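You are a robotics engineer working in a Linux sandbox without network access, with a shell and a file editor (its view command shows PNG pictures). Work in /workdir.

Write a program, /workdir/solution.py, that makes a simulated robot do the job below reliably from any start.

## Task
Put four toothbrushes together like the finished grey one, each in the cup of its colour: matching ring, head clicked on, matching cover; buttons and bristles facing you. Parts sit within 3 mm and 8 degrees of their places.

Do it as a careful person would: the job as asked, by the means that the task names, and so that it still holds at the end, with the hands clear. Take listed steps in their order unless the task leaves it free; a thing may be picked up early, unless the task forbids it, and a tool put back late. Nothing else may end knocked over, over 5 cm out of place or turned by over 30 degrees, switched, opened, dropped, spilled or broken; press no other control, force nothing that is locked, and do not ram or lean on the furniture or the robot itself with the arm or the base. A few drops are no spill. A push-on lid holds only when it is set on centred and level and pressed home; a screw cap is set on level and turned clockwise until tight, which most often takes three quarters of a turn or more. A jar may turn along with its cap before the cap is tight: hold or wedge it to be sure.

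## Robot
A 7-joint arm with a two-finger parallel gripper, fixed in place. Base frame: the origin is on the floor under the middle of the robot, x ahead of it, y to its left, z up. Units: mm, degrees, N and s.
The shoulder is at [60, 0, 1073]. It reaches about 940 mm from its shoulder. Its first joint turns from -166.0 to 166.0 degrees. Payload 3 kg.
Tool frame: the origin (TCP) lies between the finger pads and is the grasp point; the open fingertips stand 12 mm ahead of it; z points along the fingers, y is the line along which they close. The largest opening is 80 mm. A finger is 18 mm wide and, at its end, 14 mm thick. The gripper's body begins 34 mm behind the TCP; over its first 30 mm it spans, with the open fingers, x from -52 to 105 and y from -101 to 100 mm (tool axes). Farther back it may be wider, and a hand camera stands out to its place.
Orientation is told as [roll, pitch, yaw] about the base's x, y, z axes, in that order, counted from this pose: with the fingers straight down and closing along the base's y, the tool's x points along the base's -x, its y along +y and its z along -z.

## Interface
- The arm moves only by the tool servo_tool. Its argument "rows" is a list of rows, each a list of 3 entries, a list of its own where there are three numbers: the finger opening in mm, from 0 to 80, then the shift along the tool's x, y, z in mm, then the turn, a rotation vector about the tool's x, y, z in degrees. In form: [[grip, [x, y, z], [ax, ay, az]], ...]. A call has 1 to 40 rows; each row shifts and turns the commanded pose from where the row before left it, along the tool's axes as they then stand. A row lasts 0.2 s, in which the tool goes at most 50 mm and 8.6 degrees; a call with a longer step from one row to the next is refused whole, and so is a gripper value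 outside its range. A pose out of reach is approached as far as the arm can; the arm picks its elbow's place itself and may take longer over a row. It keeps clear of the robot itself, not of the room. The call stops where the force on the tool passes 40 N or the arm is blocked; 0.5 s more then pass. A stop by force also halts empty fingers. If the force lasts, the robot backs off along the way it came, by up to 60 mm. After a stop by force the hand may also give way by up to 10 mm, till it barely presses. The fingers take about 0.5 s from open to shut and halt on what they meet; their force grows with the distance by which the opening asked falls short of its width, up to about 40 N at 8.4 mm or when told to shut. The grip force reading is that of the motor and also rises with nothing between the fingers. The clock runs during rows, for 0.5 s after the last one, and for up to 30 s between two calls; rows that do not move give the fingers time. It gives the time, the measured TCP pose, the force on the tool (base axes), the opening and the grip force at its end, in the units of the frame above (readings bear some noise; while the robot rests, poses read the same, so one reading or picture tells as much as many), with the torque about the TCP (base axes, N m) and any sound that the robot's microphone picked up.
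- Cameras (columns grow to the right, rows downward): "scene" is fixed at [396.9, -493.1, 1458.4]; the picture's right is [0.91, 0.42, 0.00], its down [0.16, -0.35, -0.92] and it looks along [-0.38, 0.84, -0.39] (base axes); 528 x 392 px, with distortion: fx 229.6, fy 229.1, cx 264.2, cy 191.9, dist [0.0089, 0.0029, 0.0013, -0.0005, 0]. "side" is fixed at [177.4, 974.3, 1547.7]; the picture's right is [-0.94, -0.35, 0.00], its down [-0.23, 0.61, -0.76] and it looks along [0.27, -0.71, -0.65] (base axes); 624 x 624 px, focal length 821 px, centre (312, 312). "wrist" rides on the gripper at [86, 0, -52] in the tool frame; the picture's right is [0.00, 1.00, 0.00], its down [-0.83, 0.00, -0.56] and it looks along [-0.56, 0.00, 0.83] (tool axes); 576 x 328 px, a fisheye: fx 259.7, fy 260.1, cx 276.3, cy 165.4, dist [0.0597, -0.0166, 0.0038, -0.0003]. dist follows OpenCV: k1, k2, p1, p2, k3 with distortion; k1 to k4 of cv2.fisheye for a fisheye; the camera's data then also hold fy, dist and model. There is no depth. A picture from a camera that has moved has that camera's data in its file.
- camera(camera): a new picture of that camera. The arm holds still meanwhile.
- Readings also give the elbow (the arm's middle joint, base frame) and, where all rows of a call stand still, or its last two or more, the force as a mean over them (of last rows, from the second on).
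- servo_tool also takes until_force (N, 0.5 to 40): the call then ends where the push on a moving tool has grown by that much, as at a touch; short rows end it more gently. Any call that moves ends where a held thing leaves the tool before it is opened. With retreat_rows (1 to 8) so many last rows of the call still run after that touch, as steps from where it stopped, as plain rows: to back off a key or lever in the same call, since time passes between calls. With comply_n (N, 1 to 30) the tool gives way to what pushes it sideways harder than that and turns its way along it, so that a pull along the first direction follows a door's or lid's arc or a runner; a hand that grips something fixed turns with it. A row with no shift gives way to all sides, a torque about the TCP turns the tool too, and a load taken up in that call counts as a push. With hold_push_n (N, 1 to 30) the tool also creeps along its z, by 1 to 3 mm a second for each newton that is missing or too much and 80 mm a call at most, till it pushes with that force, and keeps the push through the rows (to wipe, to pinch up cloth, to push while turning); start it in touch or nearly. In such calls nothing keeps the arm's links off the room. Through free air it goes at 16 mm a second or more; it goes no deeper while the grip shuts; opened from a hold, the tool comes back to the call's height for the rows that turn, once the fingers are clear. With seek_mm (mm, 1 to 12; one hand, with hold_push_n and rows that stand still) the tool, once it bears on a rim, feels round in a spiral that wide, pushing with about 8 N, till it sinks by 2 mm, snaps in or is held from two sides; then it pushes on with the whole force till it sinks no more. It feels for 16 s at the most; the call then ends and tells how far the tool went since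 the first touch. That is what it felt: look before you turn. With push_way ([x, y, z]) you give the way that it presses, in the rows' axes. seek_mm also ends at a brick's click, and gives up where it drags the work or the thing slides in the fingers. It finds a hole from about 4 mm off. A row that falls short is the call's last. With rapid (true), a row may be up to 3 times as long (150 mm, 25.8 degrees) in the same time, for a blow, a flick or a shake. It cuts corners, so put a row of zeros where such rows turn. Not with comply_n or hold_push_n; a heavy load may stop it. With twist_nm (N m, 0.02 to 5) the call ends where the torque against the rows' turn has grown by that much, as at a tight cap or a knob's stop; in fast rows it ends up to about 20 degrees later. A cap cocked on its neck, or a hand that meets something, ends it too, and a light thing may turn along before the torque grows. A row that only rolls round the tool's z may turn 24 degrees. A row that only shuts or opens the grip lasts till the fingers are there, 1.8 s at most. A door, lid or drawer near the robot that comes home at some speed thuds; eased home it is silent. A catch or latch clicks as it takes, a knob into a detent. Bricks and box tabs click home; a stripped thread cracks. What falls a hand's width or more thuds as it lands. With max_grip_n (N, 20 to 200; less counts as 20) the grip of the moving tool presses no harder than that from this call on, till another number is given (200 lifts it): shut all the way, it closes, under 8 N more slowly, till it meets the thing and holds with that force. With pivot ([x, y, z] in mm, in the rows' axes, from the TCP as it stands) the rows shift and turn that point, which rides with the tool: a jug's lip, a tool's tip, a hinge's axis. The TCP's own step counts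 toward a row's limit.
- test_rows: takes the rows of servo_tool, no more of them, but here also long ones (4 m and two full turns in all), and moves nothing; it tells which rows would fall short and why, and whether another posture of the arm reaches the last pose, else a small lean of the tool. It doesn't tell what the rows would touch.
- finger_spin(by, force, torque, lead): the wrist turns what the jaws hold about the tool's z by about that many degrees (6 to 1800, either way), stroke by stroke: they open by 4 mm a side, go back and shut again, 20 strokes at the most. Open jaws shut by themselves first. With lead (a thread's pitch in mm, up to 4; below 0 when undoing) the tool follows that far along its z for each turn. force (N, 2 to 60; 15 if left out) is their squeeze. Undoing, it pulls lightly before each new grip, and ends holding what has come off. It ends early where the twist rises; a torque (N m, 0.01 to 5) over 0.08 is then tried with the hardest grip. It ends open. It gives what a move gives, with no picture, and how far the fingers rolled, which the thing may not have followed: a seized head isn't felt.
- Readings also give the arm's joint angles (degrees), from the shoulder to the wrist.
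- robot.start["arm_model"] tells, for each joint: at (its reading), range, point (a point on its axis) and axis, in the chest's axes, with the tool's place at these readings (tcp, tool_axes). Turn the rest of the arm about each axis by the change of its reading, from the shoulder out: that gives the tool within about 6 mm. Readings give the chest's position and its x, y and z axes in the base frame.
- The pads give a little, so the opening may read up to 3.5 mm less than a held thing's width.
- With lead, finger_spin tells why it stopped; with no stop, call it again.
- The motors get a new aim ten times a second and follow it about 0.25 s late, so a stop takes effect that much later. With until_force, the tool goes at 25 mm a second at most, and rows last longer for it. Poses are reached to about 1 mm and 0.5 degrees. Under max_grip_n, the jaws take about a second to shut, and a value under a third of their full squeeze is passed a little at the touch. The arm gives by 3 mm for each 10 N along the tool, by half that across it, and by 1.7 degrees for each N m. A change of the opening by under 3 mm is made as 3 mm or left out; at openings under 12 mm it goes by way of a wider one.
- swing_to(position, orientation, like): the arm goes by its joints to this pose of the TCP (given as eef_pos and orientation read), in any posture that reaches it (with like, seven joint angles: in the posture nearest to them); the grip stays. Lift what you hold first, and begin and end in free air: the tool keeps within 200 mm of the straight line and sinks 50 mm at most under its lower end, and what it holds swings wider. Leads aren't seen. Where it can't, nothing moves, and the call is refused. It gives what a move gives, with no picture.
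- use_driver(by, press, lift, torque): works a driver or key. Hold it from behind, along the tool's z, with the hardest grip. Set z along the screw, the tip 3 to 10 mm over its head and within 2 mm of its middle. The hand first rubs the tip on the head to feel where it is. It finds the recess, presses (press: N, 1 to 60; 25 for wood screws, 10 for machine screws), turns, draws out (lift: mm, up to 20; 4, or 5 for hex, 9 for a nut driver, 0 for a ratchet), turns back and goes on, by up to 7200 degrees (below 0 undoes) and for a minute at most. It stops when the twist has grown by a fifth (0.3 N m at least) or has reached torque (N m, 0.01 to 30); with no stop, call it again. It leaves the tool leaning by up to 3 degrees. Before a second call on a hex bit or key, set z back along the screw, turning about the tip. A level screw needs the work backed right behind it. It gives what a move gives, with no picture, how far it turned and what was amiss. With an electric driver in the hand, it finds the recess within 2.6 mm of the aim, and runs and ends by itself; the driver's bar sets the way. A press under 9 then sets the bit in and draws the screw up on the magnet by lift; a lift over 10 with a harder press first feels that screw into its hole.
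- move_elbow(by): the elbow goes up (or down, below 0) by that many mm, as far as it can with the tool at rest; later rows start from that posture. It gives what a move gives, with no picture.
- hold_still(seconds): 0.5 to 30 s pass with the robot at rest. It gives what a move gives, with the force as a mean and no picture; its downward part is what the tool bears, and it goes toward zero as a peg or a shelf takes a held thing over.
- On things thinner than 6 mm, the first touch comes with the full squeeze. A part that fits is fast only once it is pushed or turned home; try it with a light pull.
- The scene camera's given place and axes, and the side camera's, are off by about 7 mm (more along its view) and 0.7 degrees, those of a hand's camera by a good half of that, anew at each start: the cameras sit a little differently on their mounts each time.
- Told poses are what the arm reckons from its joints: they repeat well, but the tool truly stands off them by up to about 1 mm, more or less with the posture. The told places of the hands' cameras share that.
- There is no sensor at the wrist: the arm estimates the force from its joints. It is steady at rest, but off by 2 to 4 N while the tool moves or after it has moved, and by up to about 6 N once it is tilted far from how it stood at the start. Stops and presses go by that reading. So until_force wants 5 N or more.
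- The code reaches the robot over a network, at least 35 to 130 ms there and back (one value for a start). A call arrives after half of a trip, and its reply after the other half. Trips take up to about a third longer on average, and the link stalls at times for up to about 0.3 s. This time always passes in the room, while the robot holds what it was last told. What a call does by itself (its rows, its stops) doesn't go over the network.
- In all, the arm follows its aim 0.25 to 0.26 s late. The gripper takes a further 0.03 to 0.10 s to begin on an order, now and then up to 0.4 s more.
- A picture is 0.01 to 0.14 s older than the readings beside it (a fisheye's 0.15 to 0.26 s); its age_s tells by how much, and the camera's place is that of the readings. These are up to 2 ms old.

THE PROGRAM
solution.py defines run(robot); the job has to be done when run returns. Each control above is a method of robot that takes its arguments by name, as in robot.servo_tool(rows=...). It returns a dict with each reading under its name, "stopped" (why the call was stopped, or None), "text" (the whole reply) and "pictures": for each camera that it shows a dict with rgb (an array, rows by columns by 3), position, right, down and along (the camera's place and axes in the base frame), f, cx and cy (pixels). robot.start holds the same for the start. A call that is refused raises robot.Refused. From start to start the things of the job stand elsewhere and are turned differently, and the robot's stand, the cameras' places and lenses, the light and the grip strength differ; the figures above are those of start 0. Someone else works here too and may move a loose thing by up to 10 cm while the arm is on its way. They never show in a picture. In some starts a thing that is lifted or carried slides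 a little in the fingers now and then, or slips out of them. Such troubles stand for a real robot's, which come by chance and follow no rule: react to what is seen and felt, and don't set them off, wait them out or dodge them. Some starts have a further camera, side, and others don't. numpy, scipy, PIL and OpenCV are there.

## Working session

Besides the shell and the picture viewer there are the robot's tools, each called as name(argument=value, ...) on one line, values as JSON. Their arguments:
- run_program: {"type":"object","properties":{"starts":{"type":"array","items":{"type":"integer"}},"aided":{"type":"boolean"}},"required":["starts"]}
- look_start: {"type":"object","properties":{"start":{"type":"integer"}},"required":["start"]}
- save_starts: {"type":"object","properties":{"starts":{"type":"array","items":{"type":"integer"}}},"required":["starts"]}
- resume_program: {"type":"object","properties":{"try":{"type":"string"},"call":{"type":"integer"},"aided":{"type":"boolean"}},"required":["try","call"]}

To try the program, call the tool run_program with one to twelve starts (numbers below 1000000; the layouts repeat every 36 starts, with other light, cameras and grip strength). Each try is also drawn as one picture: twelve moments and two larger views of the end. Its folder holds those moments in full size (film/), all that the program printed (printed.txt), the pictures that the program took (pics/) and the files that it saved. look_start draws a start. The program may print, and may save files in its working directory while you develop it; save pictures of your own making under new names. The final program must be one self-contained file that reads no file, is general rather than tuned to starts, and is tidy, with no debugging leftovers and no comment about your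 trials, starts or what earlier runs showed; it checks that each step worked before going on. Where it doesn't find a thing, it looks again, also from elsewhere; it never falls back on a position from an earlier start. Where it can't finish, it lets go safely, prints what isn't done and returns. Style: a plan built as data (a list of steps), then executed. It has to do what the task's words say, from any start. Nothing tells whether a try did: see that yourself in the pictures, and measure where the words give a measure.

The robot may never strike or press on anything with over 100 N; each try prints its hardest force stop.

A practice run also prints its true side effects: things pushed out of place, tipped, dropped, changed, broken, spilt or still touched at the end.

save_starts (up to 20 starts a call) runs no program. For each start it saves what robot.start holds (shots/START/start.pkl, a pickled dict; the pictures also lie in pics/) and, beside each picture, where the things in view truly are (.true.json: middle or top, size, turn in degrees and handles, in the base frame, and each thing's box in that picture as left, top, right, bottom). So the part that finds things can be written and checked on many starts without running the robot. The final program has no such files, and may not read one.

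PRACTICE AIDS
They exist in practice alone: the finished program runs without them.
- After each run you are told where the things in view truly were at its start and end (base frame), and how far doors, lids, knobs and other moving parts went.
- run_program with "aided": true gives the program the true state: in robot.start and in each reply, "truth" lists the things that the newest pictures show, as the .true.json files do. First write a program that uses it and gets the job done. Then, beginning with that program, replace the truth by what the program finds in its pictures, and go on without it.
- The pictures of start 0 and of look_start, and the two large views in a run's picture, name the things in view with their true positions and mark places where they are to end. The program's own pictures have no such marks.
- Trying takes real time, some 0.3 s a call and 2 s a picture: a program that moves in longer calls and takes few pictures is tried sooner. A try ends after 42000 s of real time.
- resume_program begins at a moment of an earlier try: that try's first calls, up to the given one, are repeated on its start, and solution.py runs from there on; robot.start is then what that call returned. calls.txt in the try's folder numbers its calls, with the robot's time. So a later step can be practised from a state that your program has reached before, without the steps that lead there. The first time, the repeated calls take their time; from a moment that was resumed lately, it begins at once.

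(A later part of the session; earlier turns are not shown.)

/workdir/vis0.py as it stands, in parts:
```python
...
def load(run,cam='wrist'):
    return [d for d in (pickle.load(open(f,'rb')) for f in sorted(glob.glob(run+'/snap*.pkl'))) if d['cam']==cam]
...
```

```bash
cd /workdir && cat fit0.py && cat cal0.py && cat sheet.py && cat summ.py && cat exp.py && cat fing.py && cat orth.py
```

```text
from vis0 import *
def unit(v): return v/np.linalg.norm(v,axis=-1,keepdims=True)
def lathe(prof,n=48):
    a=np.arange(n)*2*np.pi/n
    return np.concatenate([np.c_[r*np.cos(a),r*np.sin(a),np.full(n,z)] for r,z in prof])
def box(lo,hi): return np.array([[x,y,z] for x in (lo[0],hi[0]) for y in (lo[1],hi[1]) for z in (lo[2],hi[2])],float)
def outline(view,cloud,step=2.0):
    d=cloud-view.p; c=unit(d.mean(0)); a=unit(np.cross(c,view.R[:,1])); b=np.cross(c,a)
    g=np.c_[d@a,d@b]/(d@c)[:,None]
    idx=cv2.convexHull((g*1000).astype(np.float32),returnPoints=False)[:,0]
    loop=cloud[np.r_[idx,idx[0]]]; px=view.proj(loop)
    ln=np.linalg.norm(np.diff(px,axis=0),axis=1)+1e-9; cum=np.r_[0,np.cumsum(ln)]
    s=np.arange(step/2,cum[-1],step); k=np.searchsorted(cum,s)-1; t=(s-cum[k])/ln[k]
    seg=loop[k+1]-loop[k]; P=loop[k]+t[:,None]*seg; q=view.proj(P); tn=unit(view.proj(P+0.01*unit(seg))-q)
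    n=np.c_[tn[:,1],-tn[:,0]]
    if ((q-q.mean(0))*n).sum()<0: n=-n
    return P,q,n
def sample(img,px): 
    px=px.astype(np.float32); return cv2.remap(img,px[...,0],px[...,1],cv2.INTER_LINEAR,borderMode=cv2.BORDER_REPLICATE)
WHITE=np.array([185,163,138.])
def member(rgb,white=WHITE):
    l=np.log(rgb/white*160+6); a=l[...,0]-l[...,1]; b=l[...,2]-l[...,1]
    r=lambda x,lo,hi:np.clip((x-lo)/(hi-lo),0,1)
    return dict(yellow=r(-b,.5,.9)*r(a,.6,.4), pink=r(a,.15,.35)*r(b,-.02,.1), teal=r(-a,.2,.5)*r(b,.35,.2), blue=r(b,.2,.45)*r(-a,.1,.3))
def edges(view,q,n,col,L=3):
    t=np.arange(-L-4,L+4.01,.5); pr=sample(view.rgb.astype(np.float32),q[:,None]+t[None,:,None]*n[:,None])
    m=member(pr)[col]
    J=np.arange(8,len(t)-8); ins=sum(m[:,J-k] for k in range(1,7))/6; out=sum(m[:,J+k] for k in range(1,7))/6
    sc=ins-out; j=J[sc.argmax(1)]; w=sc.max(1); I=np.arange(len(q))[:,None]
    for it in range(2):
        win=pr[I,j[:,None]+np.arange(-5,6)]; ci=win[:,:2].mean(1); co=win[:,-2:].mean(1); dc=ci-co
        al=np.clip(((win-co[:,None])*dc[:,None]).sum(-1)/((dc*dc).sum(-1)[:,None]+1e-6),-.2,1.2)
        off=t[j]+(al[:,1:-1].sum(1)-4.5)*.5
        j=np.clip(np.round((off-t[0])*2).astype(int),5,len(t)-6)
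    ok=(w>.5)&(q[:,0]>30)&(q[:,0]<525)&(q[:,1]>6)&(q[:,1]<305)&~((q[:,1]>215)&(abs(q[:,0]-276)>85))
    return off,ok
def grad(view,P,q,n): return np.stack([((view.proj(P+e*.01)-q)*n).sum(1)*100 for e in np.eye(3)],1)
from fit0 import *
np.set_printoptions(suppress=True,linewidth=150)
D=load('runs/006_start3'); sel=D[1:20:2]+D[20:]
cams=[Cam(d) for d in sel]
ring=lambda x:lathe([(x[3],0),(x[3],x[4])])+x[:3]
cover=lambda x:box([-x[4]/2,-x[5]/2,0],[x[4]/2,x[5]/2,x[6]])@rot([0,0,1],x[3]).T+x[:3]
objs=[['teal',ring,[401,421,868,9.5,9]],['pink',ring,[652,371,860,9.5,9]],['yellow',ring,[526,211,860,9.5,9]],['blue',ring,[258,500,860,9.5,9]],
['teal',cover,[306,385,860,72,18,21,29]],['pink',cover,[407,307,860,-110,18,21,29]],['yellow',cover,[349,350,860,-98,18,21,29]],['blue',cover,[292,454,868,160,18,21,29]]]
for o in objs:o[2]=np.array(o[2]+[0],float)
m=np.r_[1.7,3.5,-2,-.13,.35,-.1,0,0,0]; N=len(cams); dv=np.zeros((N,6))
for it in range(12):
    nm=9; no=sum(len(o[2]) for o in objs); A=[];B=[]
    for vi,c in enumerate(cams):
        c.set(m+np.r_[dv[vi],0,0,0]); k=nm
        for col,f,x in objs:
            cl=f(x); k0=k; k+=len(x)
            if unit(cl.mean(0)-c.p)@c.R[:,2]<.5: continue
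            P,q,n=outline(c,cl); off,ok=edges(c,q,n,col)
            if ok.mean()<.6: continue
            g=grad(c,P,q,n); J=np.zeros((len(q),nm+no+6*N))
            J[:,:3]=-g@c.R0; J[:,3:6]=-np.cross(P-c.p,g)@c.R0*np.pi/180; J[:,6]=((q-c.c)*n).sum(1)/100; J[:,7:9]=n
            J[:,nm+no+6*vi:nm+no+6*vi+6]=J[:,:6]
            near=np.linalg.norm(P[:,None]-cl[None],axis=2).argmin(1)
            J[:,k0:k0+3]=g
            for a in range(3,len(x)-1):
                y=x.copy();y[a]+=.01; J[:,k0+a]=(((f(y)-cl)*100)[near]*g).sum(1)
            if f is cover: J[:,k0+3]=np.cross(P-x[:3],g)[:,2]*np.pi/180
            J[:,k-1]=1
            A.append(J[ok]);B.append(off[ok]-x[-1])
    A=np.vstack(A);B=np.concatenate(B); w=1/(1+(B/(1 if it<3 else .4))**2)/.5**2
    pri=np.r_[np.full(3,1/25),np.full(3,1),np.full(3,1e6 if it<9 else .1),np.full(no,1e-4),np.tile([1e6]*6 if it<6 else [11,11,11,400,400,400],N)]
    cur=np.r_[m,np.zeros(no),dv.ravel()]
    dx=np.linalg.solve(A.T@(A*w[:,None])+np.diag(pri),A.T@(B*w)-pri*cur)
    m+=dx[:9];k=9
    for o in objs:o[2]+=dx[k:k+len(o[2])];k+=len(o[2])
    dv+=dx[k:].reshape(N,6)
    if it%3==2:
        print(it,len(B),np.median(abs(B))*1.48,m.round(2),dv.std(0).round(3))
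        if it==8:
            np.save('m3.npy',m)
            for o in objs: print(o[0],o[2].round(2))
T=np.array([np.r_[ori2R(d['ori']).T@(c.p0-d['p']),Rot.from_matrix(ori2R(d['ori']).T@c.R0).as_rotvec()] for d,c in ((d,Cam(d)) for d in D)])
print(T.mean(0),T.std(0),np.median(T,0))
import sys,pickle,glob,numpy as np
from PIL import Image
def sheet(ims,cols,out,s=1):
    w=max(i.width for i in ims);h=max(i.height for i in ims)
    W=Image.new('RGB',(cols*w,((len(ims)+cols-1)//cols)*h))
    for i,im in enumerate(ims): W.paste(im,((i%cols)*w,(i//cols)*h))
    if s!=1: W=W.resize((int(W.width*s),int(W.height*s)),Image.BICUBIC)
    W.save(out)
if __name__=='__main__':
    run,cam,cols,s,out=sys.argv[1:6]
    fs=sorted(glob.glob(f'{run}/pics/*_{cam}.png'))
    if len(sys.argv)>6: fs=eval('fs['+sys.argv[6]+']') if ':' in sys.argv[6] else [fs[int(i)] for i in sys.argv[6].split(',')]
    print([f.split('/')[-1] for f in fs])
    ims=[Image.open(f) for f in fs]
    if len(sys.argv)>7: ims=[i.crop(eval(sys.argv[7])) for i in ims]
    sheet(ims,int(cols),out,float(s))
import pickle,json,glob
import numpy as np
for s in range(36):
    d=pickle.load(open(f'shots/{s}/start.pkl','rb'))
    th={}
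    for f in glob.glob(f'shots/{s}/pics/*.true.json'):
        for t in json.load(open(f))['things']:
            th[(t['name'],tuple(t['centre']))]=t
    print('==',s,d['eef_pos'],d['orientation'],d['chest position'],d['joint angles'],list(d['pictures']), {k:(v['rgb'].shape[:2],v['f']) for k,v in d['pictures'].items()})
    for n in sorted(set(k[0] for k in th)):
        print('  ',n,[ (list(map(int,t['centre'])),int(t['yaw']),t['tilt']) for k,t in sorted(th.items()) if k[0]==n], set(tuple(t['size']) for k,t in th.items() if k[0]==n))
def run(robot):
    import sys; sys.stdout=open('log.txt','w',buffering=1)
    d=Dev(robot)
    U=np.array([1,-1,0])/2**.5;V=np.array([1,1,0])/2**.5;Z=np.array([0,0,1.])
    O=np.array([404,587,0.])
    P=lambda u,v,z:O+u*U+v*V+z*Z
    top=P(454.7,-84.3,1107); R=toolR(45)
    d.go(top+60*Z,R,30)
    def probe(x,y):
        p=top-R@[x,y,0]; d.go(p+20*Z,R,quiet=True)
        L=robot.servo_tool(rows=[[30,[0,0,5],[0,0,0]]]*34,until_force=6)
        z=L['eef_pos'][2]; d.p=np.r_[p[:2],z]; print('probe',x,y,round(z-1107,1)); d.go(p+20*Z,quiet=True)
    for x in (-70,-64,-61,-58,-50,-30,-22,22,28,31,34,37,40,43,46,50,55,60,65,70,80,90,100,105,110,114,118): probe(x,0)
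    for x in (-50,-43,-40,-37,-34,-31,-28,28,31,34,37,40,43,50): probe(x,65)
    for y in (30,36,39,42,45,48,51,54,60,90,100,104,108,111,114,-104,-108,-111,-114): probe(0,y)
    for y in (20,23,26,29,32,-23,-26,-29): probe(-55,y)
    for y in (18,21,24,27,-21,-24): probe(88,y)
from orth import *
np.set_printoptions(suppress=True,linewidth=150)
D=load('runs/006_start3'); m=np.load('m3.npy')
E=load('runs/004_start3')
Rc=Rot.from_rotvec([-0.46746,-0.46874,1.5197]).as_matrix()
def toolcam(rgb):
    d=dict(D[0]); d.update(rgb=rgb,position=[87.2,-.72,-52.6],right=Rc[:,0],down=Rc[:,1],along=Rc[:,2]); return Cam(d,m)
med=np.median([d['rgb'] for d in D],0)
def cross(c,p,d,along):
    t=np.linspace(-1.5,1.5,61); s=np.linspace(-1,1,9)
    off=0
    for it in range(3):
        P=np.array(p)+(t+off)[:,None,None]*np.array(d)+s[None,:,None]*np.array(along)
        v=sample(c.rgb.astype(np.float32).mean(2),c.proj(P)).mean(1); a=(v-v[-8:].mean())/(v[:8].mean()-v[-8:].mean()); off+=(a.mean()-.5)*3.05
    return round(float(np.dot(p,d)+off),2)
for rgb,w in [(med,79.9)]+[(E[i]['rgb'],E[i]['w']) for i in (5,6,7,8)]:
    c=toolcam(rgb);h=w/2
    print(w,'pad/finger',[round(cross(c,[8.75,s*(h+8.8),2],[0,s,0],[0,0,5])-h,2) for s in (-1,1)],'tip',[cross(c,[8.75,s*(h+4.5),9.3],[0,0,1],[0,2.5,0]) for s in (-1,1)],'far',[cross(c,[-8.75,s*(h+4),-5.3],[0,0,1],[0,2,0]) for s in (-1,1)],'farinner',[round(cross(c,[-8.75,s*(h),-3],[0,s,0],[0,0,1])-h,2) for s in (-1,1)])
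from fit0 import *
from PIL import Image
U=np.array([1,-1,0])/2**.5;V=np.array([1,1,0])/2**.5;Z=np.array([0,0,1.])
def grid(c,o,a,b,x0,x1,y0,y1,k=8,gam=.75,st=5):
    im=c.ortho(o+x0*a+y1*b,a,-b,x1-x0,y1-y0,k); im=(255*(im/255.)**gam).astype(np.uint8).copy()
    for x in range(int(np.ceil(x0/st))*st,int(x1),st):
        for y in range(int(np.ceil(y0/st))*st,int(y1),st):
            cv2.circle(im,(int((x-x0)*k),int((y1-y)*k)),1,(255,0,0),-1)
        if x%(2*st)==0: cv2.putText(im,str(x),(int((x-x0)*k)-10,12),0,.4,(0,0,0))
    for y in range(int(np.ceil(y0/10))*10,int(y1),10): cv2.putText(im,str(y),(0,int((y1-y)*k)+4),0,.4,(0,0,0))
    return im
def hs(ims,out):
    h=max(i.shape[0] for i in ims); Image.fromarray(np.hstack([np.pad(i,((0,h-i.shape[0]),(0,4),(0,0))) for i in ims])).save(out)
```

View /workdir/start0/pics/000_side.png

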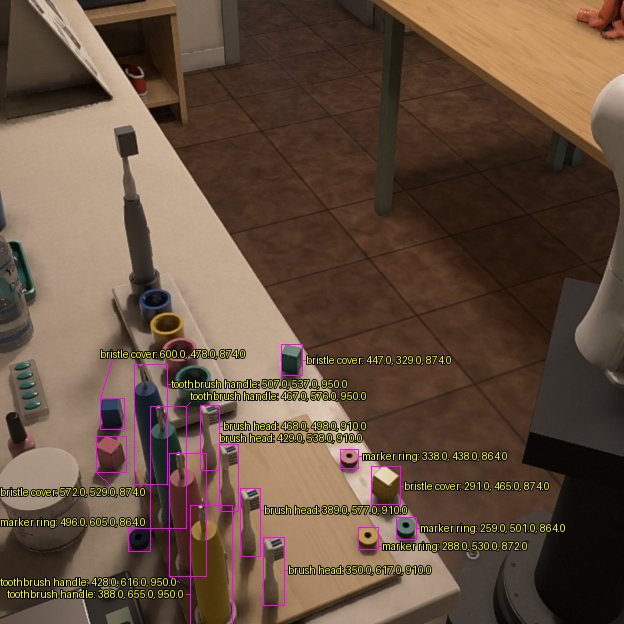

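View /workdir/start0/pics/000_wrist.png

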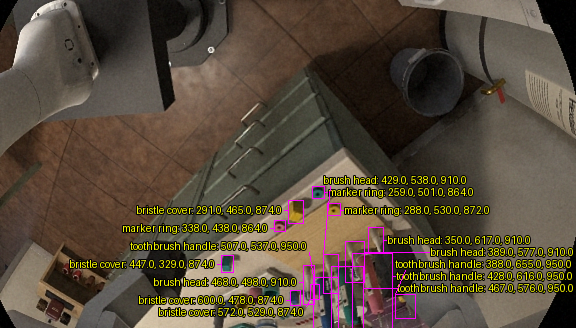

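```bash
cd /workdir && python sheet.py runs/008_start11 wrist 3 1 v/s.png 0:14 && python summ.py | grep -E "==|ring|cover" | cut -c1-330
```

```text
['000_wrist.png', '004_wrist.png', '008_wrist.png', '011_wrist.png', '015_wrist.png', '018_wrist.png', '021_wrist.png', '025_wrist.png', '028_wrist.png', '032_wrist.png', '035_wrist.png', '039_wrist.png', '042_wrist.png', '046_wrist.png']
== 0 [68.0, 436.0, 1138.3] [-0.1, 0.0, 0.1] [0.1, 0.0, 1072.8] [64.5, -23.6, 21.4, 131.4, 8.9, 71.1, 81.2] ['scene', 'wrist', 'side'] {'scene': ((392, 528), 229.6), 'wrist': ((328, 576), 259.7), 'side': ((624, 624), 821.3)}
   bristle cover [([291, 465, 874], 68, 0), ([447, 329, 874], -87, 0), ([572, 529, 874], 83, 0), ([600, 478, 874], 116, 0)] {(18.0, 21.0, 29.0)}
   marker ring [([259, 501, 864], 136, 0), ([288, 530, 872], -20, 0), ([338, 438, 864], -66, 0), ([496, 605, 864], -107, 0)] {(19.0, 19.0, 9.0)}
== 1 [373.4, 189.1, 1152.0] [0.0, 0.1, 0.0] [0.0, -0.0, 1073.0] [27.3, -35.1, 3.1, 140.0, 1.9, 75.1, 29.4] ['scene', 'wrist', 'side'] {'scene': ((392, 528), 197.6), 'wrist': ((328, 576), 259.7), 'side': ((624, 624), 817.5)}
   bristle cover [([267, 494, 882], 33, 0), ([304, 475, 882], 122, 0), ([414, 301, 874], 92, 0), ([511, 409, 873], -104, 92)] {(18.0, 21.0, 29.0)}
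   marker ring [([299, 413, 864], 89, 0), ([397, 429, 872], -40, 0), ([517, 511, 864], -134, 0), ([621, 366, 864], 142, 0)] {(19.0, 19.0, 9.0)}
== 2 [284.5, 397.1, 1145.7] [0.0, 0.0, 0.0] [-0.0, -0.0, 1073.0] [58.6, -18.5, 1.6, 127.4, 0.5, 71.1, 60.0] ['scene', 'wrist', 'side'] {'scene': ((392, 528), 246.9), 'wrist': ((328, 576), 259.7), 'side': ((624, 624), 775.3)}
   bristle cover [([344, 347, 874], -131, 0), ([395, 308, 870], -69, 90), ([509, 212, 874], -62, 0), ([628, 402, 874], 73, 0)] {(18.0, 21.0, 29.0)}
   marker ring [([330, 472, 872], -126, 0), ([410, 402, 872], 4, 0), ([468, 324, 872], -180, 0), ([486, 243, 864], 57, 0)] {(19.0, 19.0, 9.0)}
== 3 [272.0, 378.3, 1157.4] [0.1, -0.1, 0.0] [0.0, -0.1, 1072.8] [67.1, -22.9, -5.5, 129.6, -2.3, 73.1, 62.7] ['scene', 'wrist', 'side'] {'scene': ((392, 528), 220.9), 'wrist': ((328, 576), 259.7), 'side': ((624, 624), 773.9)}
   bristle cover [([292, 454, 882], 160, 0), ([306, 385, 874], 72, 0), ([349, 350, 874], -98, 0), ([407, 307, 874], -110, 0)] {(18.0, 21.0, 29.0)}
   marker ring [([258, 500, 864], -176, 0), ([401, 421, 872], -150, 0), ([526, 211, 864], 101, 0), ([652, 371, 864], 60, 0)] {(19.0, 19.0, 9.0)}
== 4 [116.7, 479.2, 1195.8] [0.1, 0.0, 0.1] [0.0, 0.2, 1072.8] [72.3, -14.6, 9.7, 116.0, 2.5, 78.3, 81.1] ['scene', 'wrist', 'side'] {'scene': ((392, 528), 237.0), 'wrist': ((328, 576), 259.7), 'side': ((624, 624), 704.2)}
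   bristle cover [([290, 629, 869], -155, 90), ([302, 398, 874], 153, 0), ([439, 309, 874], 103, 0), ([580, 425, 874], 136, 0)] {(18.0, 21.0, 29.0)}
   marker ring [([223, 492, 864], 161, 0), ([320, 471, 872], -92, 0), ([394, 324, 864], -79, 0), ([468, 245, 864], 11, 0)] {(19.0, 19.0, 9.0)}
== 5 [304.7, 377.8, 1146.5] [0.0, 0.0, 0.0] [0.0, -0.3, 1073.2] [55.6, -19.6, 1.3, 128.3, 0.5, 71.3, 56.7] ['scene', 'wrist', 'side'] {'scene': ((392, 528), 238.5), 'wrist': ((328, 576), 259.7), 'side': ((624, 624), 814.9)}
   bristle cover [([358, 330, 874], -66, 0), ([401, 443, 882], 32, 0), ([433, 351, 882], -33, 0), ([674, 328, 874], 169, 0)] {(18.0, 21.0, 29.0)}
   marker ring [([397, 388, 872], -25, 0), ([462, 400, 872], 12, 0), ([519, 239, 864], -75, 0), ([562, 189, 864], 180, 0)] {(19.0, 19.0, 9.0)}
== 6 [382.4, 121.6, 1130.9] [-0.1, 0.0, 0.0] [-0.1, 0.1, 1073.0] [18.6, -39.0, 1.7, 145.9, 1.1, 73.1, 19.6] ['scene', 'wrist', 'side'] {'scene': ((392, 528), 200.0), 'wrist': ((328, 576), 259.7), 'side': ((624, 624), 806.8)}
   bristle cover [([394, 455, 874], -65, 0), ([461, 441, 882], -14, 0), ([605, 312, 874], 148, 0), ([653, 221, 874], 138, 0)] {(18.0, 21.0, 29.0)}
   marker ring [([445, 385, 864], -85, 0), ([499, 350, 864], -2, 0), ([582, 273, 864], 66, 0), ([716, 417, 864], 54, 0)] {(19.0, 19.0, 9.0)}
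== 7 [260.9, 377.3, 1150.5] [0.0, 0.0, 0.1] [-0.1, -0.1, 1073.0] [81.3, -24.8, -16.6, 131.3, -7.2, 72.7, 68.2] ['scene', 'wrist', 'side'] {'scene': ((392, 528), 228.5), 'wrist': ((328, 576), 259.7), 'side': ((624, 624), 681.3)}
   bristle cover [([370, 459, 874], 51, 0), ([403, 436, 874], -38, 0), ([428, 474, 882], 136, 0), ([595, 546, 874], 12, 0)] {(18.0, 21.0, 29.0)}
   marker ring [([298, 539, 864], 84, 0), ([324, 507, 864], 115, 0), ([455, 378, 864], 105, 0), ([486, 419, 864], 4, 0)] {(19.0, 19.0, 9.0)}
== 8 [454.1, 148.1, 1192.0] [0.0, 0.0, 0.0] [-0.1, -0.2, 1073.0] [17.4, -25.2, 2.6, 126.5, 1.2, 78.6, 19.5] ['scene', 'wrist', 'side'] {'scene': ((392, 528), 207.1), 'wrist': ((328, 576), 259.7), 'side': ((624, 624), 708.1)}
   bristle cover [([303, 626, 874], 140, 0), ([337, 549, 882], -102, 0), ([479, 450, 869], -4, 90), ([597, 505, 874], 21, 0)] {(18.0, 21.0, 29.0)}
   marker ring [([259, 561, 872], -87, 0), ([330, 491, 872], 118, 0), ([453, 357, 864], -149, 0), ([472, 312, 864], 103, 0)] {(19.0, 19.0, 9.0)}
== 9 [425.1, 272.6, 1103.5] [0.0, 0.0, 0.0] [0.0, 0.0, 1073.2] [35.4, -17.3, 1.2, 132.5, 0.4, 64.8, 36.4] ['scene', 'wrist', 'side'] {'scene': ((392, 528), 224.6), 'wrist': ((328, 576), 259.7), 'side': ((624, 624), 776.7)}
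   bristle cover [([246, 570, 874], -64, 0), ([415, 305, 874], 116, 0), ([465, 281, 874], 109, 0), ([566, 413, 874], 116, 0)] {(18.0, 21.0, 29.0)}
   marker ring [([240, 446, 864], 17, 0), ([296, 400, 864], 3, 0), ([403, 433, 872], -73, 0), ([495, 468, 864], 142, 0)] {(19.0, 19.0, 9.0)}
== 10 [495.5, 215.4, 1176.5] [0.0, 0.0, 0.0] [0.0, 0.1, 1073.0] [25.4, -13.7, 0.8, 118.1, 0.2, 75.6, 26.1] ['scene', 'wrist', 'side'] {'scene': ((392, 528), 204.8), 'wrist': ((328, 576), 259.7), 'side': ((624, 624), 687.1)}
   bristle cover [([359, 526, 882], 50, 0), ([400, 436, 882], 134, 0), ([483, 320, 874], 41, 0), ([495, 421, 882], 30, 0)] {(18.0, 21.0, 29.0)}
   marker ring [([268, 496, 864], 116, 0), ([426, 325, 864], 30, 0), ([456, 438, 872], -166, 0), ([681, 405, 864], 20, 0)] {(19.0, 19.0, 9.0)}
== 11 [176.6, 487.6, 1197.3] [0.0, 0.0, -0.1] [0.0, -0.0, 1073.1] [75.1, -11.0, 1.3, 112.3, 0.3, 78.7, 76.4] ['scene', 'wrist', 'side'] {'scene': ((392, 528), 271.1), 'wrist': ((328, 576), 259.7), 'side': ((624, 624), 804.0)}
   bristle cover [([316, 513, 882], -45, 0), ([347, 357, 878], -84, 18), ([431, 318, 870], -150, 90), ([570, 422, 874], -15, 0)] {(18.0, 21.0, 29.0)}
   marker ring [([317, 402, 869], -26, 41), ([361, 477, 872], 161, 0), ([407, 423, 872], -108, 0), ([455, 238, 864], 85, 0)] {(19.0, 19.0, 9.0)}
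== 12 [328.4, 399.5, 1209.8] [0.0, -0.1, 0.1] [-0.0, -0.1, 1073.1] [54.4, -14.5, 1.5, 114.1, 0.3, 80.3, 55.7] ['scene', 'wrist', 'side'] {'scene': ((392, 528), 242.5), 'wrist': ((328, 576), 259.7), 'side': ((624, 624), 836.3)}
   bristle cover [([205, 431, 874], 103, 0), ([247, 366, 874], -176, 0), ([355, 407, 882], 19, 0), ([397, 238, 874], -47, 0)] {(18.0, 21.0, 29.0)}
   marker ring [([322, 367, 872], 76, 0), ([462, 226, 864], -107, 0), ([534, 382, 864], 38, 0), ([586, 368, 864], 72, 0)] {(19.0, 19.0, 9.0)}
== 13 [381.1, -1.1, 1170.3] [0.1, 0.0, -0.1] [-0.1, 0.1, 1073.0] [1.9, -43.8, -1.6, 143.2, -1.0, 80.7, 1.0] ['scene', 'wrist', 'side'] {'scene': ((392, 528), 224.9), 'wrist': ((328, 576), 259.7), 'side': ((624, 624), 755.4)}
   bristle cover [([405, 299, 874], -42, 0), ([440, 334, 882], 27, 0), ([468, 278, 874], 17, 0), ([623, 365, 874], 129, 0)] {(18.0, 21.0, 29.0)}
   marker ring [([301, 400, 864], 128, 0), ([380, 378, 872], -179, 0), ([543, 222, 864], 156, 0), ([545, 383, 864], -47, 0)] {(19.0, 19.0, 9.0)}
== 14 [56.7, 446.7, 1185.9] [0.0, 0.0, -0.1] [0.1, 0.0, 1073.2] [62.2, -22.8, 23.8, 123.3, 9.2, 77.9, 82.4] ['scene', 'wrist', 'side'] {'scene': ((392, 528), 272.8), 'wrist': ((328, 576), 259.7), 'side': ((624, 624), 751.2)}
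   bristle cover [([532, 444, 882], -65, 0), ([600, 310, 874], 138, 0), ([720, 429, 874], -156, 0), ([782, 389, 874], 165, 0)] {(18.0, 21.0, 29.0)}
   marker ring [([323, 501, 864], -69, 0), ([388, 570, 864], -120, 0), ([424, 453, 872], -16, 0), ([555, 317, 864], 157, 0)] {(19.0, 19.0, 9.0)}
== 15 [487.9, 139.2, 1156.6] [0.1, 0.0, 0.1] [0.0, 0.0, 1072.9] [16.2, -19.8, 1.5, 127.0, 0.6, 72.8, 17.4] ['scene', 'wrist', 'side'] {'scene': ((392, 528), 252.4), 'wrist': ((328, 576), 259.7), 'side': ((624, 624), 701.4)}
   bristle cover [([390, 531, 882], 161, 0), ([487, 498, 882], -50, 0), ([579, 301, 874], -97, 0), ([690, 435, 874], -141, 0)] {(18.0, 21.0, 29.0)}
   marker ring [([395, 441, 864], -23, 0), ([416, 579, 870], 79, 44), ([528, 321, 864], 126, 0), ([613, 240, 864], -113, 0)] {(19.0, 19.0, 9.0)}
== 16 [227.4, 489.8, 1183.4] [0.0, 0.0, 0.0] [0.1, 0.0, 1073.1] [70.6, -8.2, 0.5, 111.4, 0.1, 76.8, 71.0] ['scene', 'wrist', 'side'] {'scene': ((392, 528), 272.7), 'wrist': ((328, 576), 259.7), 'side': ((624, 624), 695.5)}
   bristle cover [([312, 634, 874], 27, 0), ([344, 419, 874], -33, 0), ([351, 547, 882], -5, 0), ([429, 390, 874], 29, 0)] {(18.0, 21.0, 29.0)}
   marker ring [([270, 594, 864], 36, 0), ([332, 496, 872], 85, 0), ([388, 456, 872], 128, 0), ([463, 351, 864], -47, 0)] {(19.0, 19.0, 9.0)}
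== 17 [374.0, 133.5, 1120.6] [0.0, 0.0, 0.0] [0.0, -0.0, 1073.0] [24.0, -39.5, -0.8, 147.8, -0.6, 71.7, 23.5] ['scene', 'wrist', 'side'] {'scene': ((392, 528), 270.0), 'wrist': ((328, 576), 259.7), 'side': ((624, 624), 849.1)}
   bristle cover [([346, 275, 869], 37, 90), ([444, 179, 874], 147, 0), ([604, 321, 874], -121, 0), ([681, 262, 874], 79, 0)] {(18.0, 21.0, 29.0)}
   marker ring [([392, 238, 864], -87, 0), ([406, 325, 872], 59, 0), ([469, 287, 872], 78, 0), ([641, 295, 864], -103, 0)] {(19.0, 19.0, 9.0)}
== 18 [286.5, 258.2, 1188.1] [0.0, 0.0, 0.0] [0.0, -0.0, 1072.9] [51.5, -39.4, -2.1, 137.7, -1.3, 81.6, 50.1] ['scene', 'wrist', 'side'] {'scene': ((392, 528), 206.3), 'wrist': ((328, 576), 259.7), 'side': ((624, 624), 754.4)}
   bristle cover [([288, 542, 874], 167, 0), ([301, 453, 882], -50, 0), ([314, 373, 874], -110, 0), ([516, 226, 874], -177, 0)] {(18.0, 21.0, 29.0)}
   marker ring [([407, 440, 872], -44, 0), ([456, 380, 872], -106, 0), ([484, 281, 864], 142, 0), ([517, 511, 864], -145, 0)] {(19.0, 19.0, 9.0)}
== 19 [368.9, 401.5, 1164.0] [0.0, 0.0, 0.0] [-0.1, -0.0, 1072.8] [51.4, -9.9, 0.9, 116.0, 0.2, 73.9, 52.3] ['scene', 'wrist', 'side'] {'scene': ((392, 528), 226.6), 'wrist': ((328, 576), 259.7), 'side': ((624, 624), 754.7)}
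   bristle cover [([399, 426, 874], -57, 0), ([665, 213, 874], 150, 0), ([770, 392, 874], 122, 0), ([795, 352, 874], -25, 0)] {(18.0, 21.0, 29.0)}
   marker ring [([464, 520, 872], 120, 0), ([488, 365, 864], 46, 0), ([520, 342, 870], -45, 44), ([569, 397, 872], 120, 0)] {(19.0, 19.0, 9.0)}
== 20 [311.7, 267.6, 1204.4] [0.0, -0.1, 0.1] [-0.2, 0.1, 1072.9] [40.6, -34.9, 4.6, 132.2, 2.6, 82.5, 44.0] ['scene', 'wrist', 'side'] {'scene': ((392, 528), 223.5), 'wrist': ((328, 576), 259.7), 'side': ((624, 624), 811.3)}
   bristle cover [([395, 504, 882], -45, 0), ([564, 524, 874], -120, 0), ([606, 457, 874], -64, 0), ([643, 430, 874], 99, 0)] {(18.0, 21.0, 29.0)}
   marker ring [([317, 466, 864], -36, 0), ([333, 658, 864], -165, 0), ([431, 367, 864], -3, 0), ([489, 350, 864], 164, 0)] {(19.0, 19.0, 9.0)}
== 21 [433.3, 209.4, 1211.3] [0.0, 0.0, 0.0] [0.1, 0.0, 1072.9] [25.4, -23.9, 3.2, 122.6, 1.3, 81.2, 28.1] ['scene', 'wrist', 'side'] {'scene': ((392, 528), 233.6), 'wrist': ((328, 576), 259.7), 'side': ((624, 624), 857.2)}
   bristle cover [([212, 467, 874], -166, 0), ([310, 399, 882], -18, 0), ([329, 299, 874], 58, 0), ([335, 593, 877], -163, 23)] {(18.0, 21.0, 29.0)}
   marker ring [([195, 424, 864], -2, 0), ([261, 356, 864], -165, 0), ([385, 264, 864], -15, 0), ([465, 214, 864], -166, 0)] {(19.0, 19.0, 9.0)}
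== 22 [415.0, 125.2, 1186.9] [0.0, 0.0, 0.0] [-0.3, -0.1, 1073.2] [15.0, -33.3, 3.5, 133.7, 1.9, 79.5, 17.5] ['scene', 'wrist', 'side'] {'scene': ((392, 528), 229.0), 'wrist': ((328, 576), 259.7), 'side': ((624, 624), 778.1)}
   bristle cover [([301, 322, 874], 19, 0), ([429, 273, 874], 7, 0), ([465, 210, 874], -137, 0), ([561, 388, 874], 15, 0)] {(18.0, 21.0, 29.0)}
   marker ring [([192, 443, 864], 95, 0), ([255, 358, 864], 10, 0), ([272, 483, 872], 163, 0), ([344, 390, 872], 102, 0)] {(19.0, 19.0, 9.0)}
== 23 [-3.2, 415.1, 1142.9] [-0.1, 0.0, 0.0] [-0.1, -0.0, 1073.0] [57.2, -31.1, 34.8, 132.9, 17.8, 74.3, 83.0] ['scene', 'wrist', 'side'] {'scene': ((392, 528), 217.9), 'wrist': ((328, 576), 259.7), 'side': ((624, 624), 743.1)}
   bristle cover [([277, 549, 882], 14, 0), ([285, 416, 874], -71, 0), ([323, 374, 874], 174, 0), ([350, 334, 874], -77, 0)] {(18.0, 21.0, 29.0)}
   marker ring [([216, 474, 864], 71, 0), ([300, 516, 872], 84, 0), ([431, 296, 864], -98, 0), ([576, 425, 864], -71, 0)] {(19.0, 19.0, 9.0)}
== 24 [298.5, 382.4, 1146.5] [-0.1, 0.0, 0.0] [0.1, 0.0, 1073.1] [56.5, -19.4, 1.3, 128.1, 0.5, 71.4, 57.6] ['scene', 'wrist', 'side'] {'scene': ((392, 528), 273.3), 'wrist': ((328, 576), 259.7), 'side': ((624, 624), 790.9)}
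   bristle cover [([329, 487, 869], -46, 90), ([454, 638, 874], 102, 0), ([651, 477, 874], 30, 0), ([725, 409, 874], -63, 0)] {(18.0, 21.0, 29.0)}
   marker ring [([479, 464, 872], -125, 0), ([491, 414, 872], 65, 0), ([536, 324, 864], 143, 0), ([627, 247, 864], 134, 0)] {(19.0, 19.0, 9.0)}
== 25 [280.9, 277.3, 1211.1] [0.1, 0.0, 0.1] [0.1, -0.0, 1073.0] [48.9, -37.0, 1.8, 132.8, 1.1, 84.1, 50.2] ['scene', 'wrist', 'side'] {'scene': ((392, 528), 254.7), 'wrist': ((328, 576), 259.7), 'side': ((624, 624), 852.5)}
   bristle cover [([376, 327, 874], -144, 0), ([401, 298, 874], -170, 0), ([555, 176, 874], -52, 0), ([585, 352, 874], -134, 0)] {(18.0, 21.0, 29.0)}
   marker ring [([350, 362, 864], -85, 0), ([404, 404, 872], 168, 0), ([435, 271, 864], 170, 0), ([712, 286, 864], -121, 0)] {(19.0, 19.0, 9.0)}
== 26 [71.0, 533.8, 1154.0] [0.0, 0.0, 0.0] [-0.0, 0.0, 1073.0] [72.3, -5.2, 15.8, 112.0, 1.5, 73.0, 87.6] ['scene', 'wrist', 'side'] {'scene': ((392, 528), 203.4), 'wrist': ((328, 576), 259.7), 'side': ((624, 624), 665.7)}
   bristle cover [([382, 389, 874], -138, 0), ([535, 365, 870], 41, 90), ([581, 519, 874], -134, 0), ([716, 378, 874], 97, 0)] {(18.0, 21.0, 29.0)}
   marker ring [([349, 429, 864], 86, 0), ([415, 345, 864], -82, 0), ([436, 479, 872], 69, 0), ([484, 383, 872], -148, 0)] {(19.0, 19.0, 9.0)}
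== 27 [235.5, 429.4, 1171.9] [0.0, 0.0, 0.0] [-0.1, 0.1, 1072.9] [73.1, -17.6, -4.7, 122.6, -1.5, 74.9, 68.9] ['scene', 'wrist', 'side'] {'scene': ((392, 528), 271.7), 'wrist': ((328, 576), 259.7), 'side': ((624, 624), 653.4)}
   bristle cover [([407, 437, 882], 20, 0), ([426, 337, 874], -164, 0), ([487, 424, 882], 28, 0), ([640, 445, 874], 131, 0)] {(18.0, 21.0, 29.0)}
   marker ring [([318, 440, 864], -121, 0), ([394, 569, 864], 130, 0), ([438, 622, 864], -106, 0), ([515, 287, 864], -153, 0)] {(19.0, 19.0, 9.0)}
== 28 [377.0, -9.0, 1158.8] [0.0, 0.0, 0.0] [0.1, -0.0, 1073.0] [2.3, -44.8, -3.0, 145.3, -2.2, 79.4, 0.6] ['scene', 'wrist', 'side'] {'scene': ((392, 528), 274.9), 'wrist': ((328, 576), 259.7), 'side': ((624, 624), 857.2)}
   bristle cover [([371, 487, 877], -96, 24), ([405, 282, 874], -88, 0), ([576, 152, 874], 153, 0), ([644, 356, 874], -167, 0)] {(18.0, 21.0, 29.0)}
   marker ring [([323, 394, 869], -5, 31), ([338, 444, 864], -11, 0), ([373, 337, 864], 117, 0), ([550, 197, 864], -18, 0)] {(19.0, 19.0, 9.0)}
== 29 [166.3, 421.8, 1155.6] [0.0, 0.0, 0.0] [0.0, 0.1, 1072.8] [73.6, -22.4, 1.9, 129.5, 0.7, 72.9, 75.2] ['scene', 'wrist', 'side'] {'scene': ((392, 528), 276.8), 'wrist': ((328, 576), 259.7), 'side': ((624, 624), 822.0)}
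   bristle cover [([207, 532, 874], 10, 0), ([230, 459, 874], 136, 0), ([524, 479, 874], 84, 0), ([603, 398, 874], 91, 0)] {(18.0, 21.0, 29.0)}
   marker ring [([283, 514, 872], -127, 0), ([313, 415, 872], -46, 0), ([424, 316, 864], -26, 0), ([457, 269, 864], 34, 0)] {(19.0, 19.0, 9.0)}
== 30 [86.7, 407.0, 1148.4] [0.0, 0.0, 0.0] [0.0, -0.0, 1072.7] [70.0, -28.1, 13.8, 134.5, 6.7, 73.0, 80.3] ['scene', 'wrist', 'side'] {'scene': ((392, 528), 224.7), 'wrist': ((328, 576), 259.7), 'side': ((624, 624), 751.5)}
   bristle cover [([284, 421, 874], -136, 0), ([377, 558, 874], 41, 0), ([378, 375, 882], 175, 0), ([438, 378, 882], -166, 0)] {(18.0, 21.0, 29.0)}
   marker ring [([316, 499, 864], 25, 0), ([356, 331, 864], 32, 0), ([454, 318, 872], -174, 0), ([650, 345, 864], -5, 0)] {(19.0, 19.0, 9.0)}
== 31 [42.1, 502.7, 1136.9] [0.0, 0.0, 0.0] [-0.1, 0.1, 1073.0] [51.6, -12.9, 37.4, 120.1, 8.3, 70.4, 85.5] ['scene', 'wrist', 'side'] {'scene': ((392, 528), 223.2), 'wrist': ((328, 576), 259.7), 'side': ((624, 624), 715.3)}
   bristle cover [([266, 508, 874], -153, 0), ([374, 472, 882], -5, 0), ([388, 377, 874], -82, 0), ([426, 485, 882], -168, 0)] {(18.0, 21.0, 29.0)}
   marker ring [([307, 628, 864], -105, 0), ([363, 554, 872], 97, 0), ([475, 332, 864], 171, 0), ([520, 309, 864], -46, 0)] {(19.0, 19.0, 9.0)}
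== 32 [254.6, 376.7, 1170.9] [0.1, 0.0, 0.0] [-0.0, 0.2, 1073.1] [74.3, -25.0, -9.8, 129.2, -4.2, 75.5, 66.4] ['scene', 'wrist', 'side'] {'scene': ((392, 528), 261.2), 'wrist': ((328, 576), 259.7), 'side': ((624, 624), 675.0)}
   bristle cover [([312, 519, 874], 11, 0), ([346, 570, 882], -112, 0), ([528, 366, 874], 100, 0), ([650, 502, 874], -36, 0)] {(18.0, 21.0, 29.0)}
   marker ring [([391, 437, 864], 29, 0), ([451, 535, 872], -36, 0), ([470, 373, 864], 54, 0), ([493, 483, 872], 114, 0)] {(19.0, 19.0, 9.0)}
== 33 [37.4, 547.4, 1147.5] [0.0, 0.0, 0.0] [0.0, 0.1, 1073.0] [85.7, -2.5, 6.5, 110.1, 0.3, 72.4, 92.2] ['scene', 'wrist', 'side'] {'scene': ((392, 528), 212.3), 'wrist': ((328, 576), 259.7), 'side': ((624, 624), 726.9)}
   bristle cover [([349, 480, 874], -160, 0), ([380, 542, 882], -43, 0), ([424, 482, 882], 42, 0), ([491, 342, 874], 55, 0)] {(18.0, 21.0, 29.0)}
   marker ring [([311, 519, 864], -158, 0), ([491, 479, 872], -5, 0), ([586, 320, 864], -78, 0), ([688, 482, 864], 141, 0)] {(19.0, 19.0, 9.0)}
== 34 [456.7, 40.5, 1184.1] [0.1, -0.1, -0.1] [0.0, 0.1, 1072.8] [2.3, -29.3, 2.9, 131.1, 1.5, 78.1, 4.6] ['scene', 'wrist', 'side'] {'scene': ((392, 528), 197.4), 'wrist': ((328, 576), 259.7), 'side': ((624, 624), 857.2)}
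   bristle cover [([395, 431, 874], 26, 0), ([414, 486, 882], 102, 0), ([467, 357, 874], -30, 0), ([552, 308, 874], -90, 0)] {(18.0, 21.0, 29.0)}
   marker ring [([356, 533, 869], -128, 90), ([414, 552, 872], 10, 0), ([587, 276, 864], 70, 0), ([699, 471, 864], -118, 0)] {(19.0, 19.0, 9.0)}
== 35 [53.7, 534.2, 1108.3] [0.0, 0.1, 0.1] [-0.2, -0.0, 1073.1] [74.7, -3.9, 15.6, 117.4, 1.2, 66.4, 89.7] ['scene', 'wrist', 'side'] {'scene': ((392, 528), 207.0), 'wrist': ((328, 576), 259.7), 'side': ((624, 624), 805.6)}
   bristle cover [([384, 465, 874], -75, 0), ([413, 500, 882], -39, 0), ([581, 333, 874], -92, 0), ([683, 459, 874], 117, 0)] {(18.0, 21.0, 29.0)}
   marker ring [([327, 548, 872], -112, 0), ([440, 432, 872], 28, 0), ([539, 366, 864], 141, 0), ([564, 270, 864], 40, 0)] {(19.0, 19.0, 9.0)}
```

View /workdir/v/s.png

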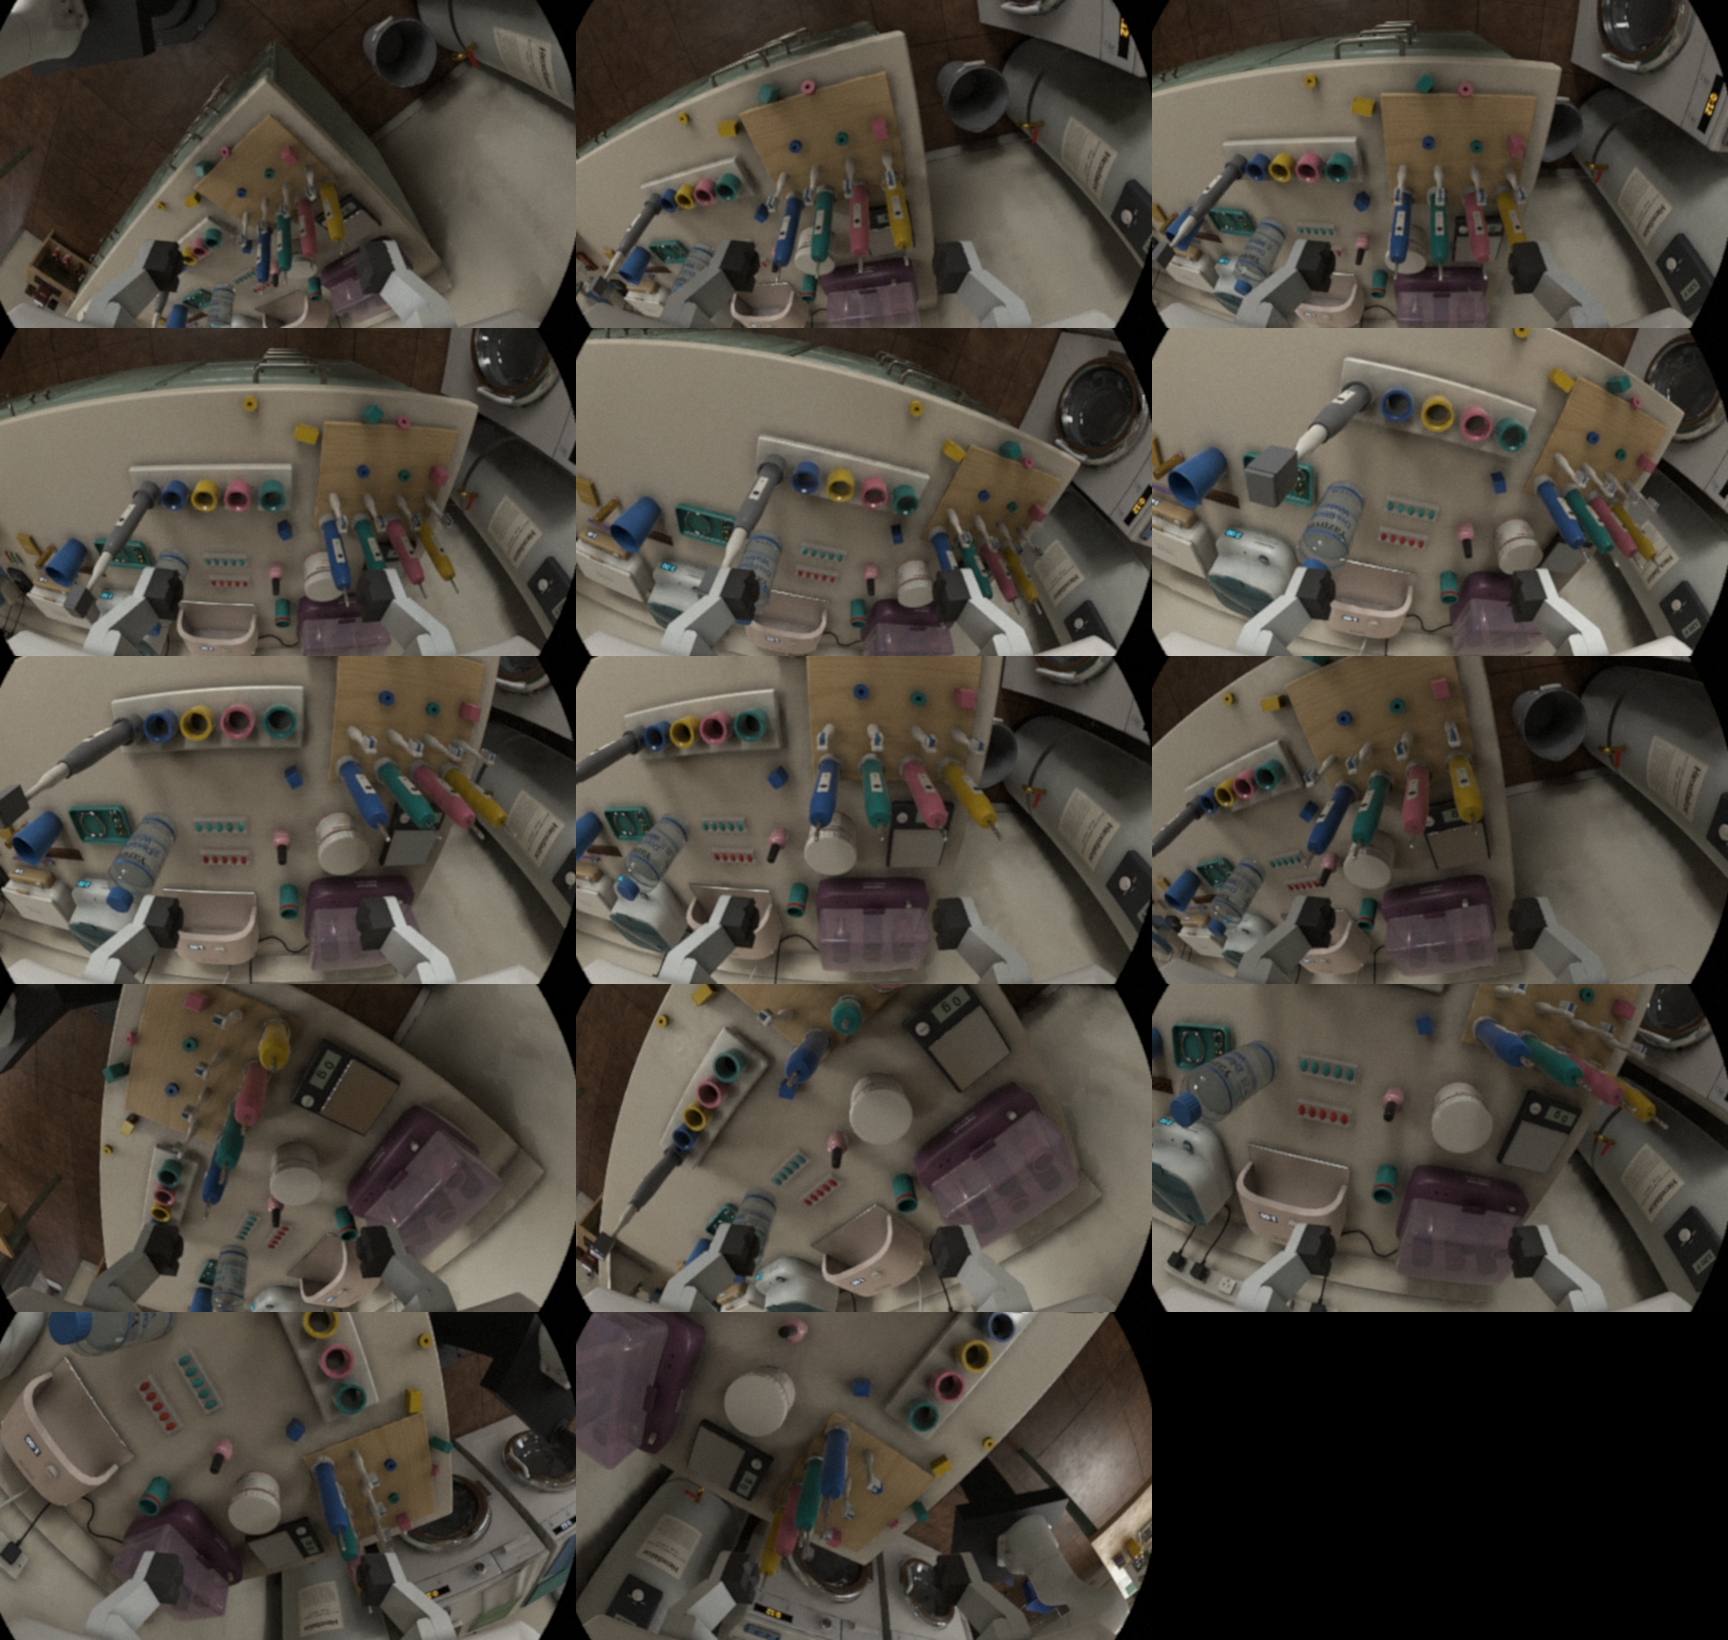

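```bash
cd /workdir && cat > col.py <<'E'
from vis0 import *
import json
np.set_printoptions(suppress=True,linewidth=200,precision=2)
import matplotlib
E
python -c "import matplotlib; print(matplotlib.__version__)"; python -c "import scipy,cv2,numpy,sys; print(scipy.__version__,cv2.__version__,numpy.__version__,sys.version)"; cat shots/3/pics/*wrist.true.json | head -c 1200; python - <<'E'
import pickle
d=pickle.load(open('/workdir/shots/3/start.pkl','rb'))
print(d.keys()); print(d['arm_model']); print({k:v for k,v in d['pictures']['wrist'].items() if k!='rgb'})
E
```

```text
1.16.1 4.12.0 2.3.5 3.13.15 (main, Aug  5 2026, 12:25:43) [GCC 15.3.0]
{"time_s": 0.0, "things": [{"name": "toothbrush handle", "centre": [484.0, 508.0, 950.0], "size": [27.0, 27.0, 165.0], "yaw": -45.0, "tilt": 0, "foot_top_z": [868.0, 1033.0], "box": [338, 191, 371, 265]}, {"name": "marker ring", "centre": [401.0, 421.0, 872.0], "size": [19.0, 19.0, 9.0], "yaw": -150.0, "tilt": 0, "foot_top_z": [868.0, 877.0], "box": [296, 148, 308, 162]}, {"name": "bristle cover", "centre": [306.0, 385.0, 874.0], "size": [18.0, 21.0, 29.0], "yaw": 72.0, "tilt": 0, "foot_top_z": [860.0, 889.0], "box": [271, 85, 288, 108]}, {"name": "toothbrush handle", "centre": [444.0, 547.0, 950.0], "size": [27.0, 27.0, 165.0], "yaw": -45.0, "tilt": 0, "foot_top_z": [868.0, 1033.0], "box": [366, 172, 409, 235]}, {"name": "marker ring", "centre": [652.0, 371.0, 864.0], "size": [19.0, 19.0, 9.0], "yaw": 60.0, "tilt": 0, "foot_top_z": [860.0, 869.0], "box": [267, 246, 276, 255]}, {"name": "bristle cover", "centre": [407.0, 307.0, 874.0], "size": [18.0, 21.0, 29.0], "yaw": -110.0, "tilt": 0, "foot_top_z": [860.0, 889.0], "box": [222, 147, 237, 170]}, {"name": "toothbrush handle", "centre": [404.0, 587.0, 950.0], "size": [27.0, 27.0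, 165.0], "yaw": -45.0, "tilt": 0, "foot_top_z": [868.dict_keys(['stopped', 'text', 't', 'eef_pos', 'orientation', 'ft_force', 'torque', 'gripper_width', 'grasp_force', 'joint angles', 'elbow', 'chest position', 'chest axes', 'pictures', 'arm_model'])
{'at': [67.1, -22.88, -5.49, 129.58, -2.3, 73.1, 62.69], 'range': [[-164.0, 164.0], [-99.0, 99.0], [-164.0, 164.0], [6.0, 174.0], [-164.0, 164.0], [-33.0, 179.0], [-209.0, 119.0]], 'point': [[60.0, 0.0, 0.0], [60.0, 0.0, 0.0], [12.2, -113.2, 291.1], [48.9, -46.6, 323.1], [231.4, 299.8, 291.1], [231.4, 299.8, 291.1], [271.9, 378.1, 184.3]], 'axis': [[0.0, 0.0, 1.0], [-0.9212, 0.389, 0.0], [-0.1513, -0.3582, 0.9213], [-0.8827, 0.4685, 0.0372], [0.4393, 0.8507, -0.2888], [-0.8887, 0.4585, -0.0012], [0.002, 0.0012, -1.0]], 'slides': [False, False, False, False, False, False, False], 'tcp': [272.1, 378.2, 84.3], 'tool_axes': [[-1.0, -0.0004, -0.002], [-0.0004, 1.0, 0.0012], [0.002, 0.0012, -1.0]]}
{'position': array([ 184.7,  377.4, 1209.8]), 'right': array([-6.e-04,  1.e+00,  9.e-04]), 'down': array([ 8.252e-01, -1.000e-04,  5.648e-01]), 'along': array([ 0.5648,  0.0011, -0.8252]), 'f': 259.7, 'cx': 276.3, 'cy': 165.4, 'fy': 260.1, 'dist': array([ 0.0597, -0.0166,  0.0038, -0.0003]), 'model': 'fisheye', 'age_s': 0.183}Traceback (most recent call last):
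  File "<string>", line 1, in <module>
    import matplotlib; print(matplotlib.__version__)
    ^^^^^^^^^^^^^^^^^
ModuleNotFoundError: No module named 'matplotlib'
```

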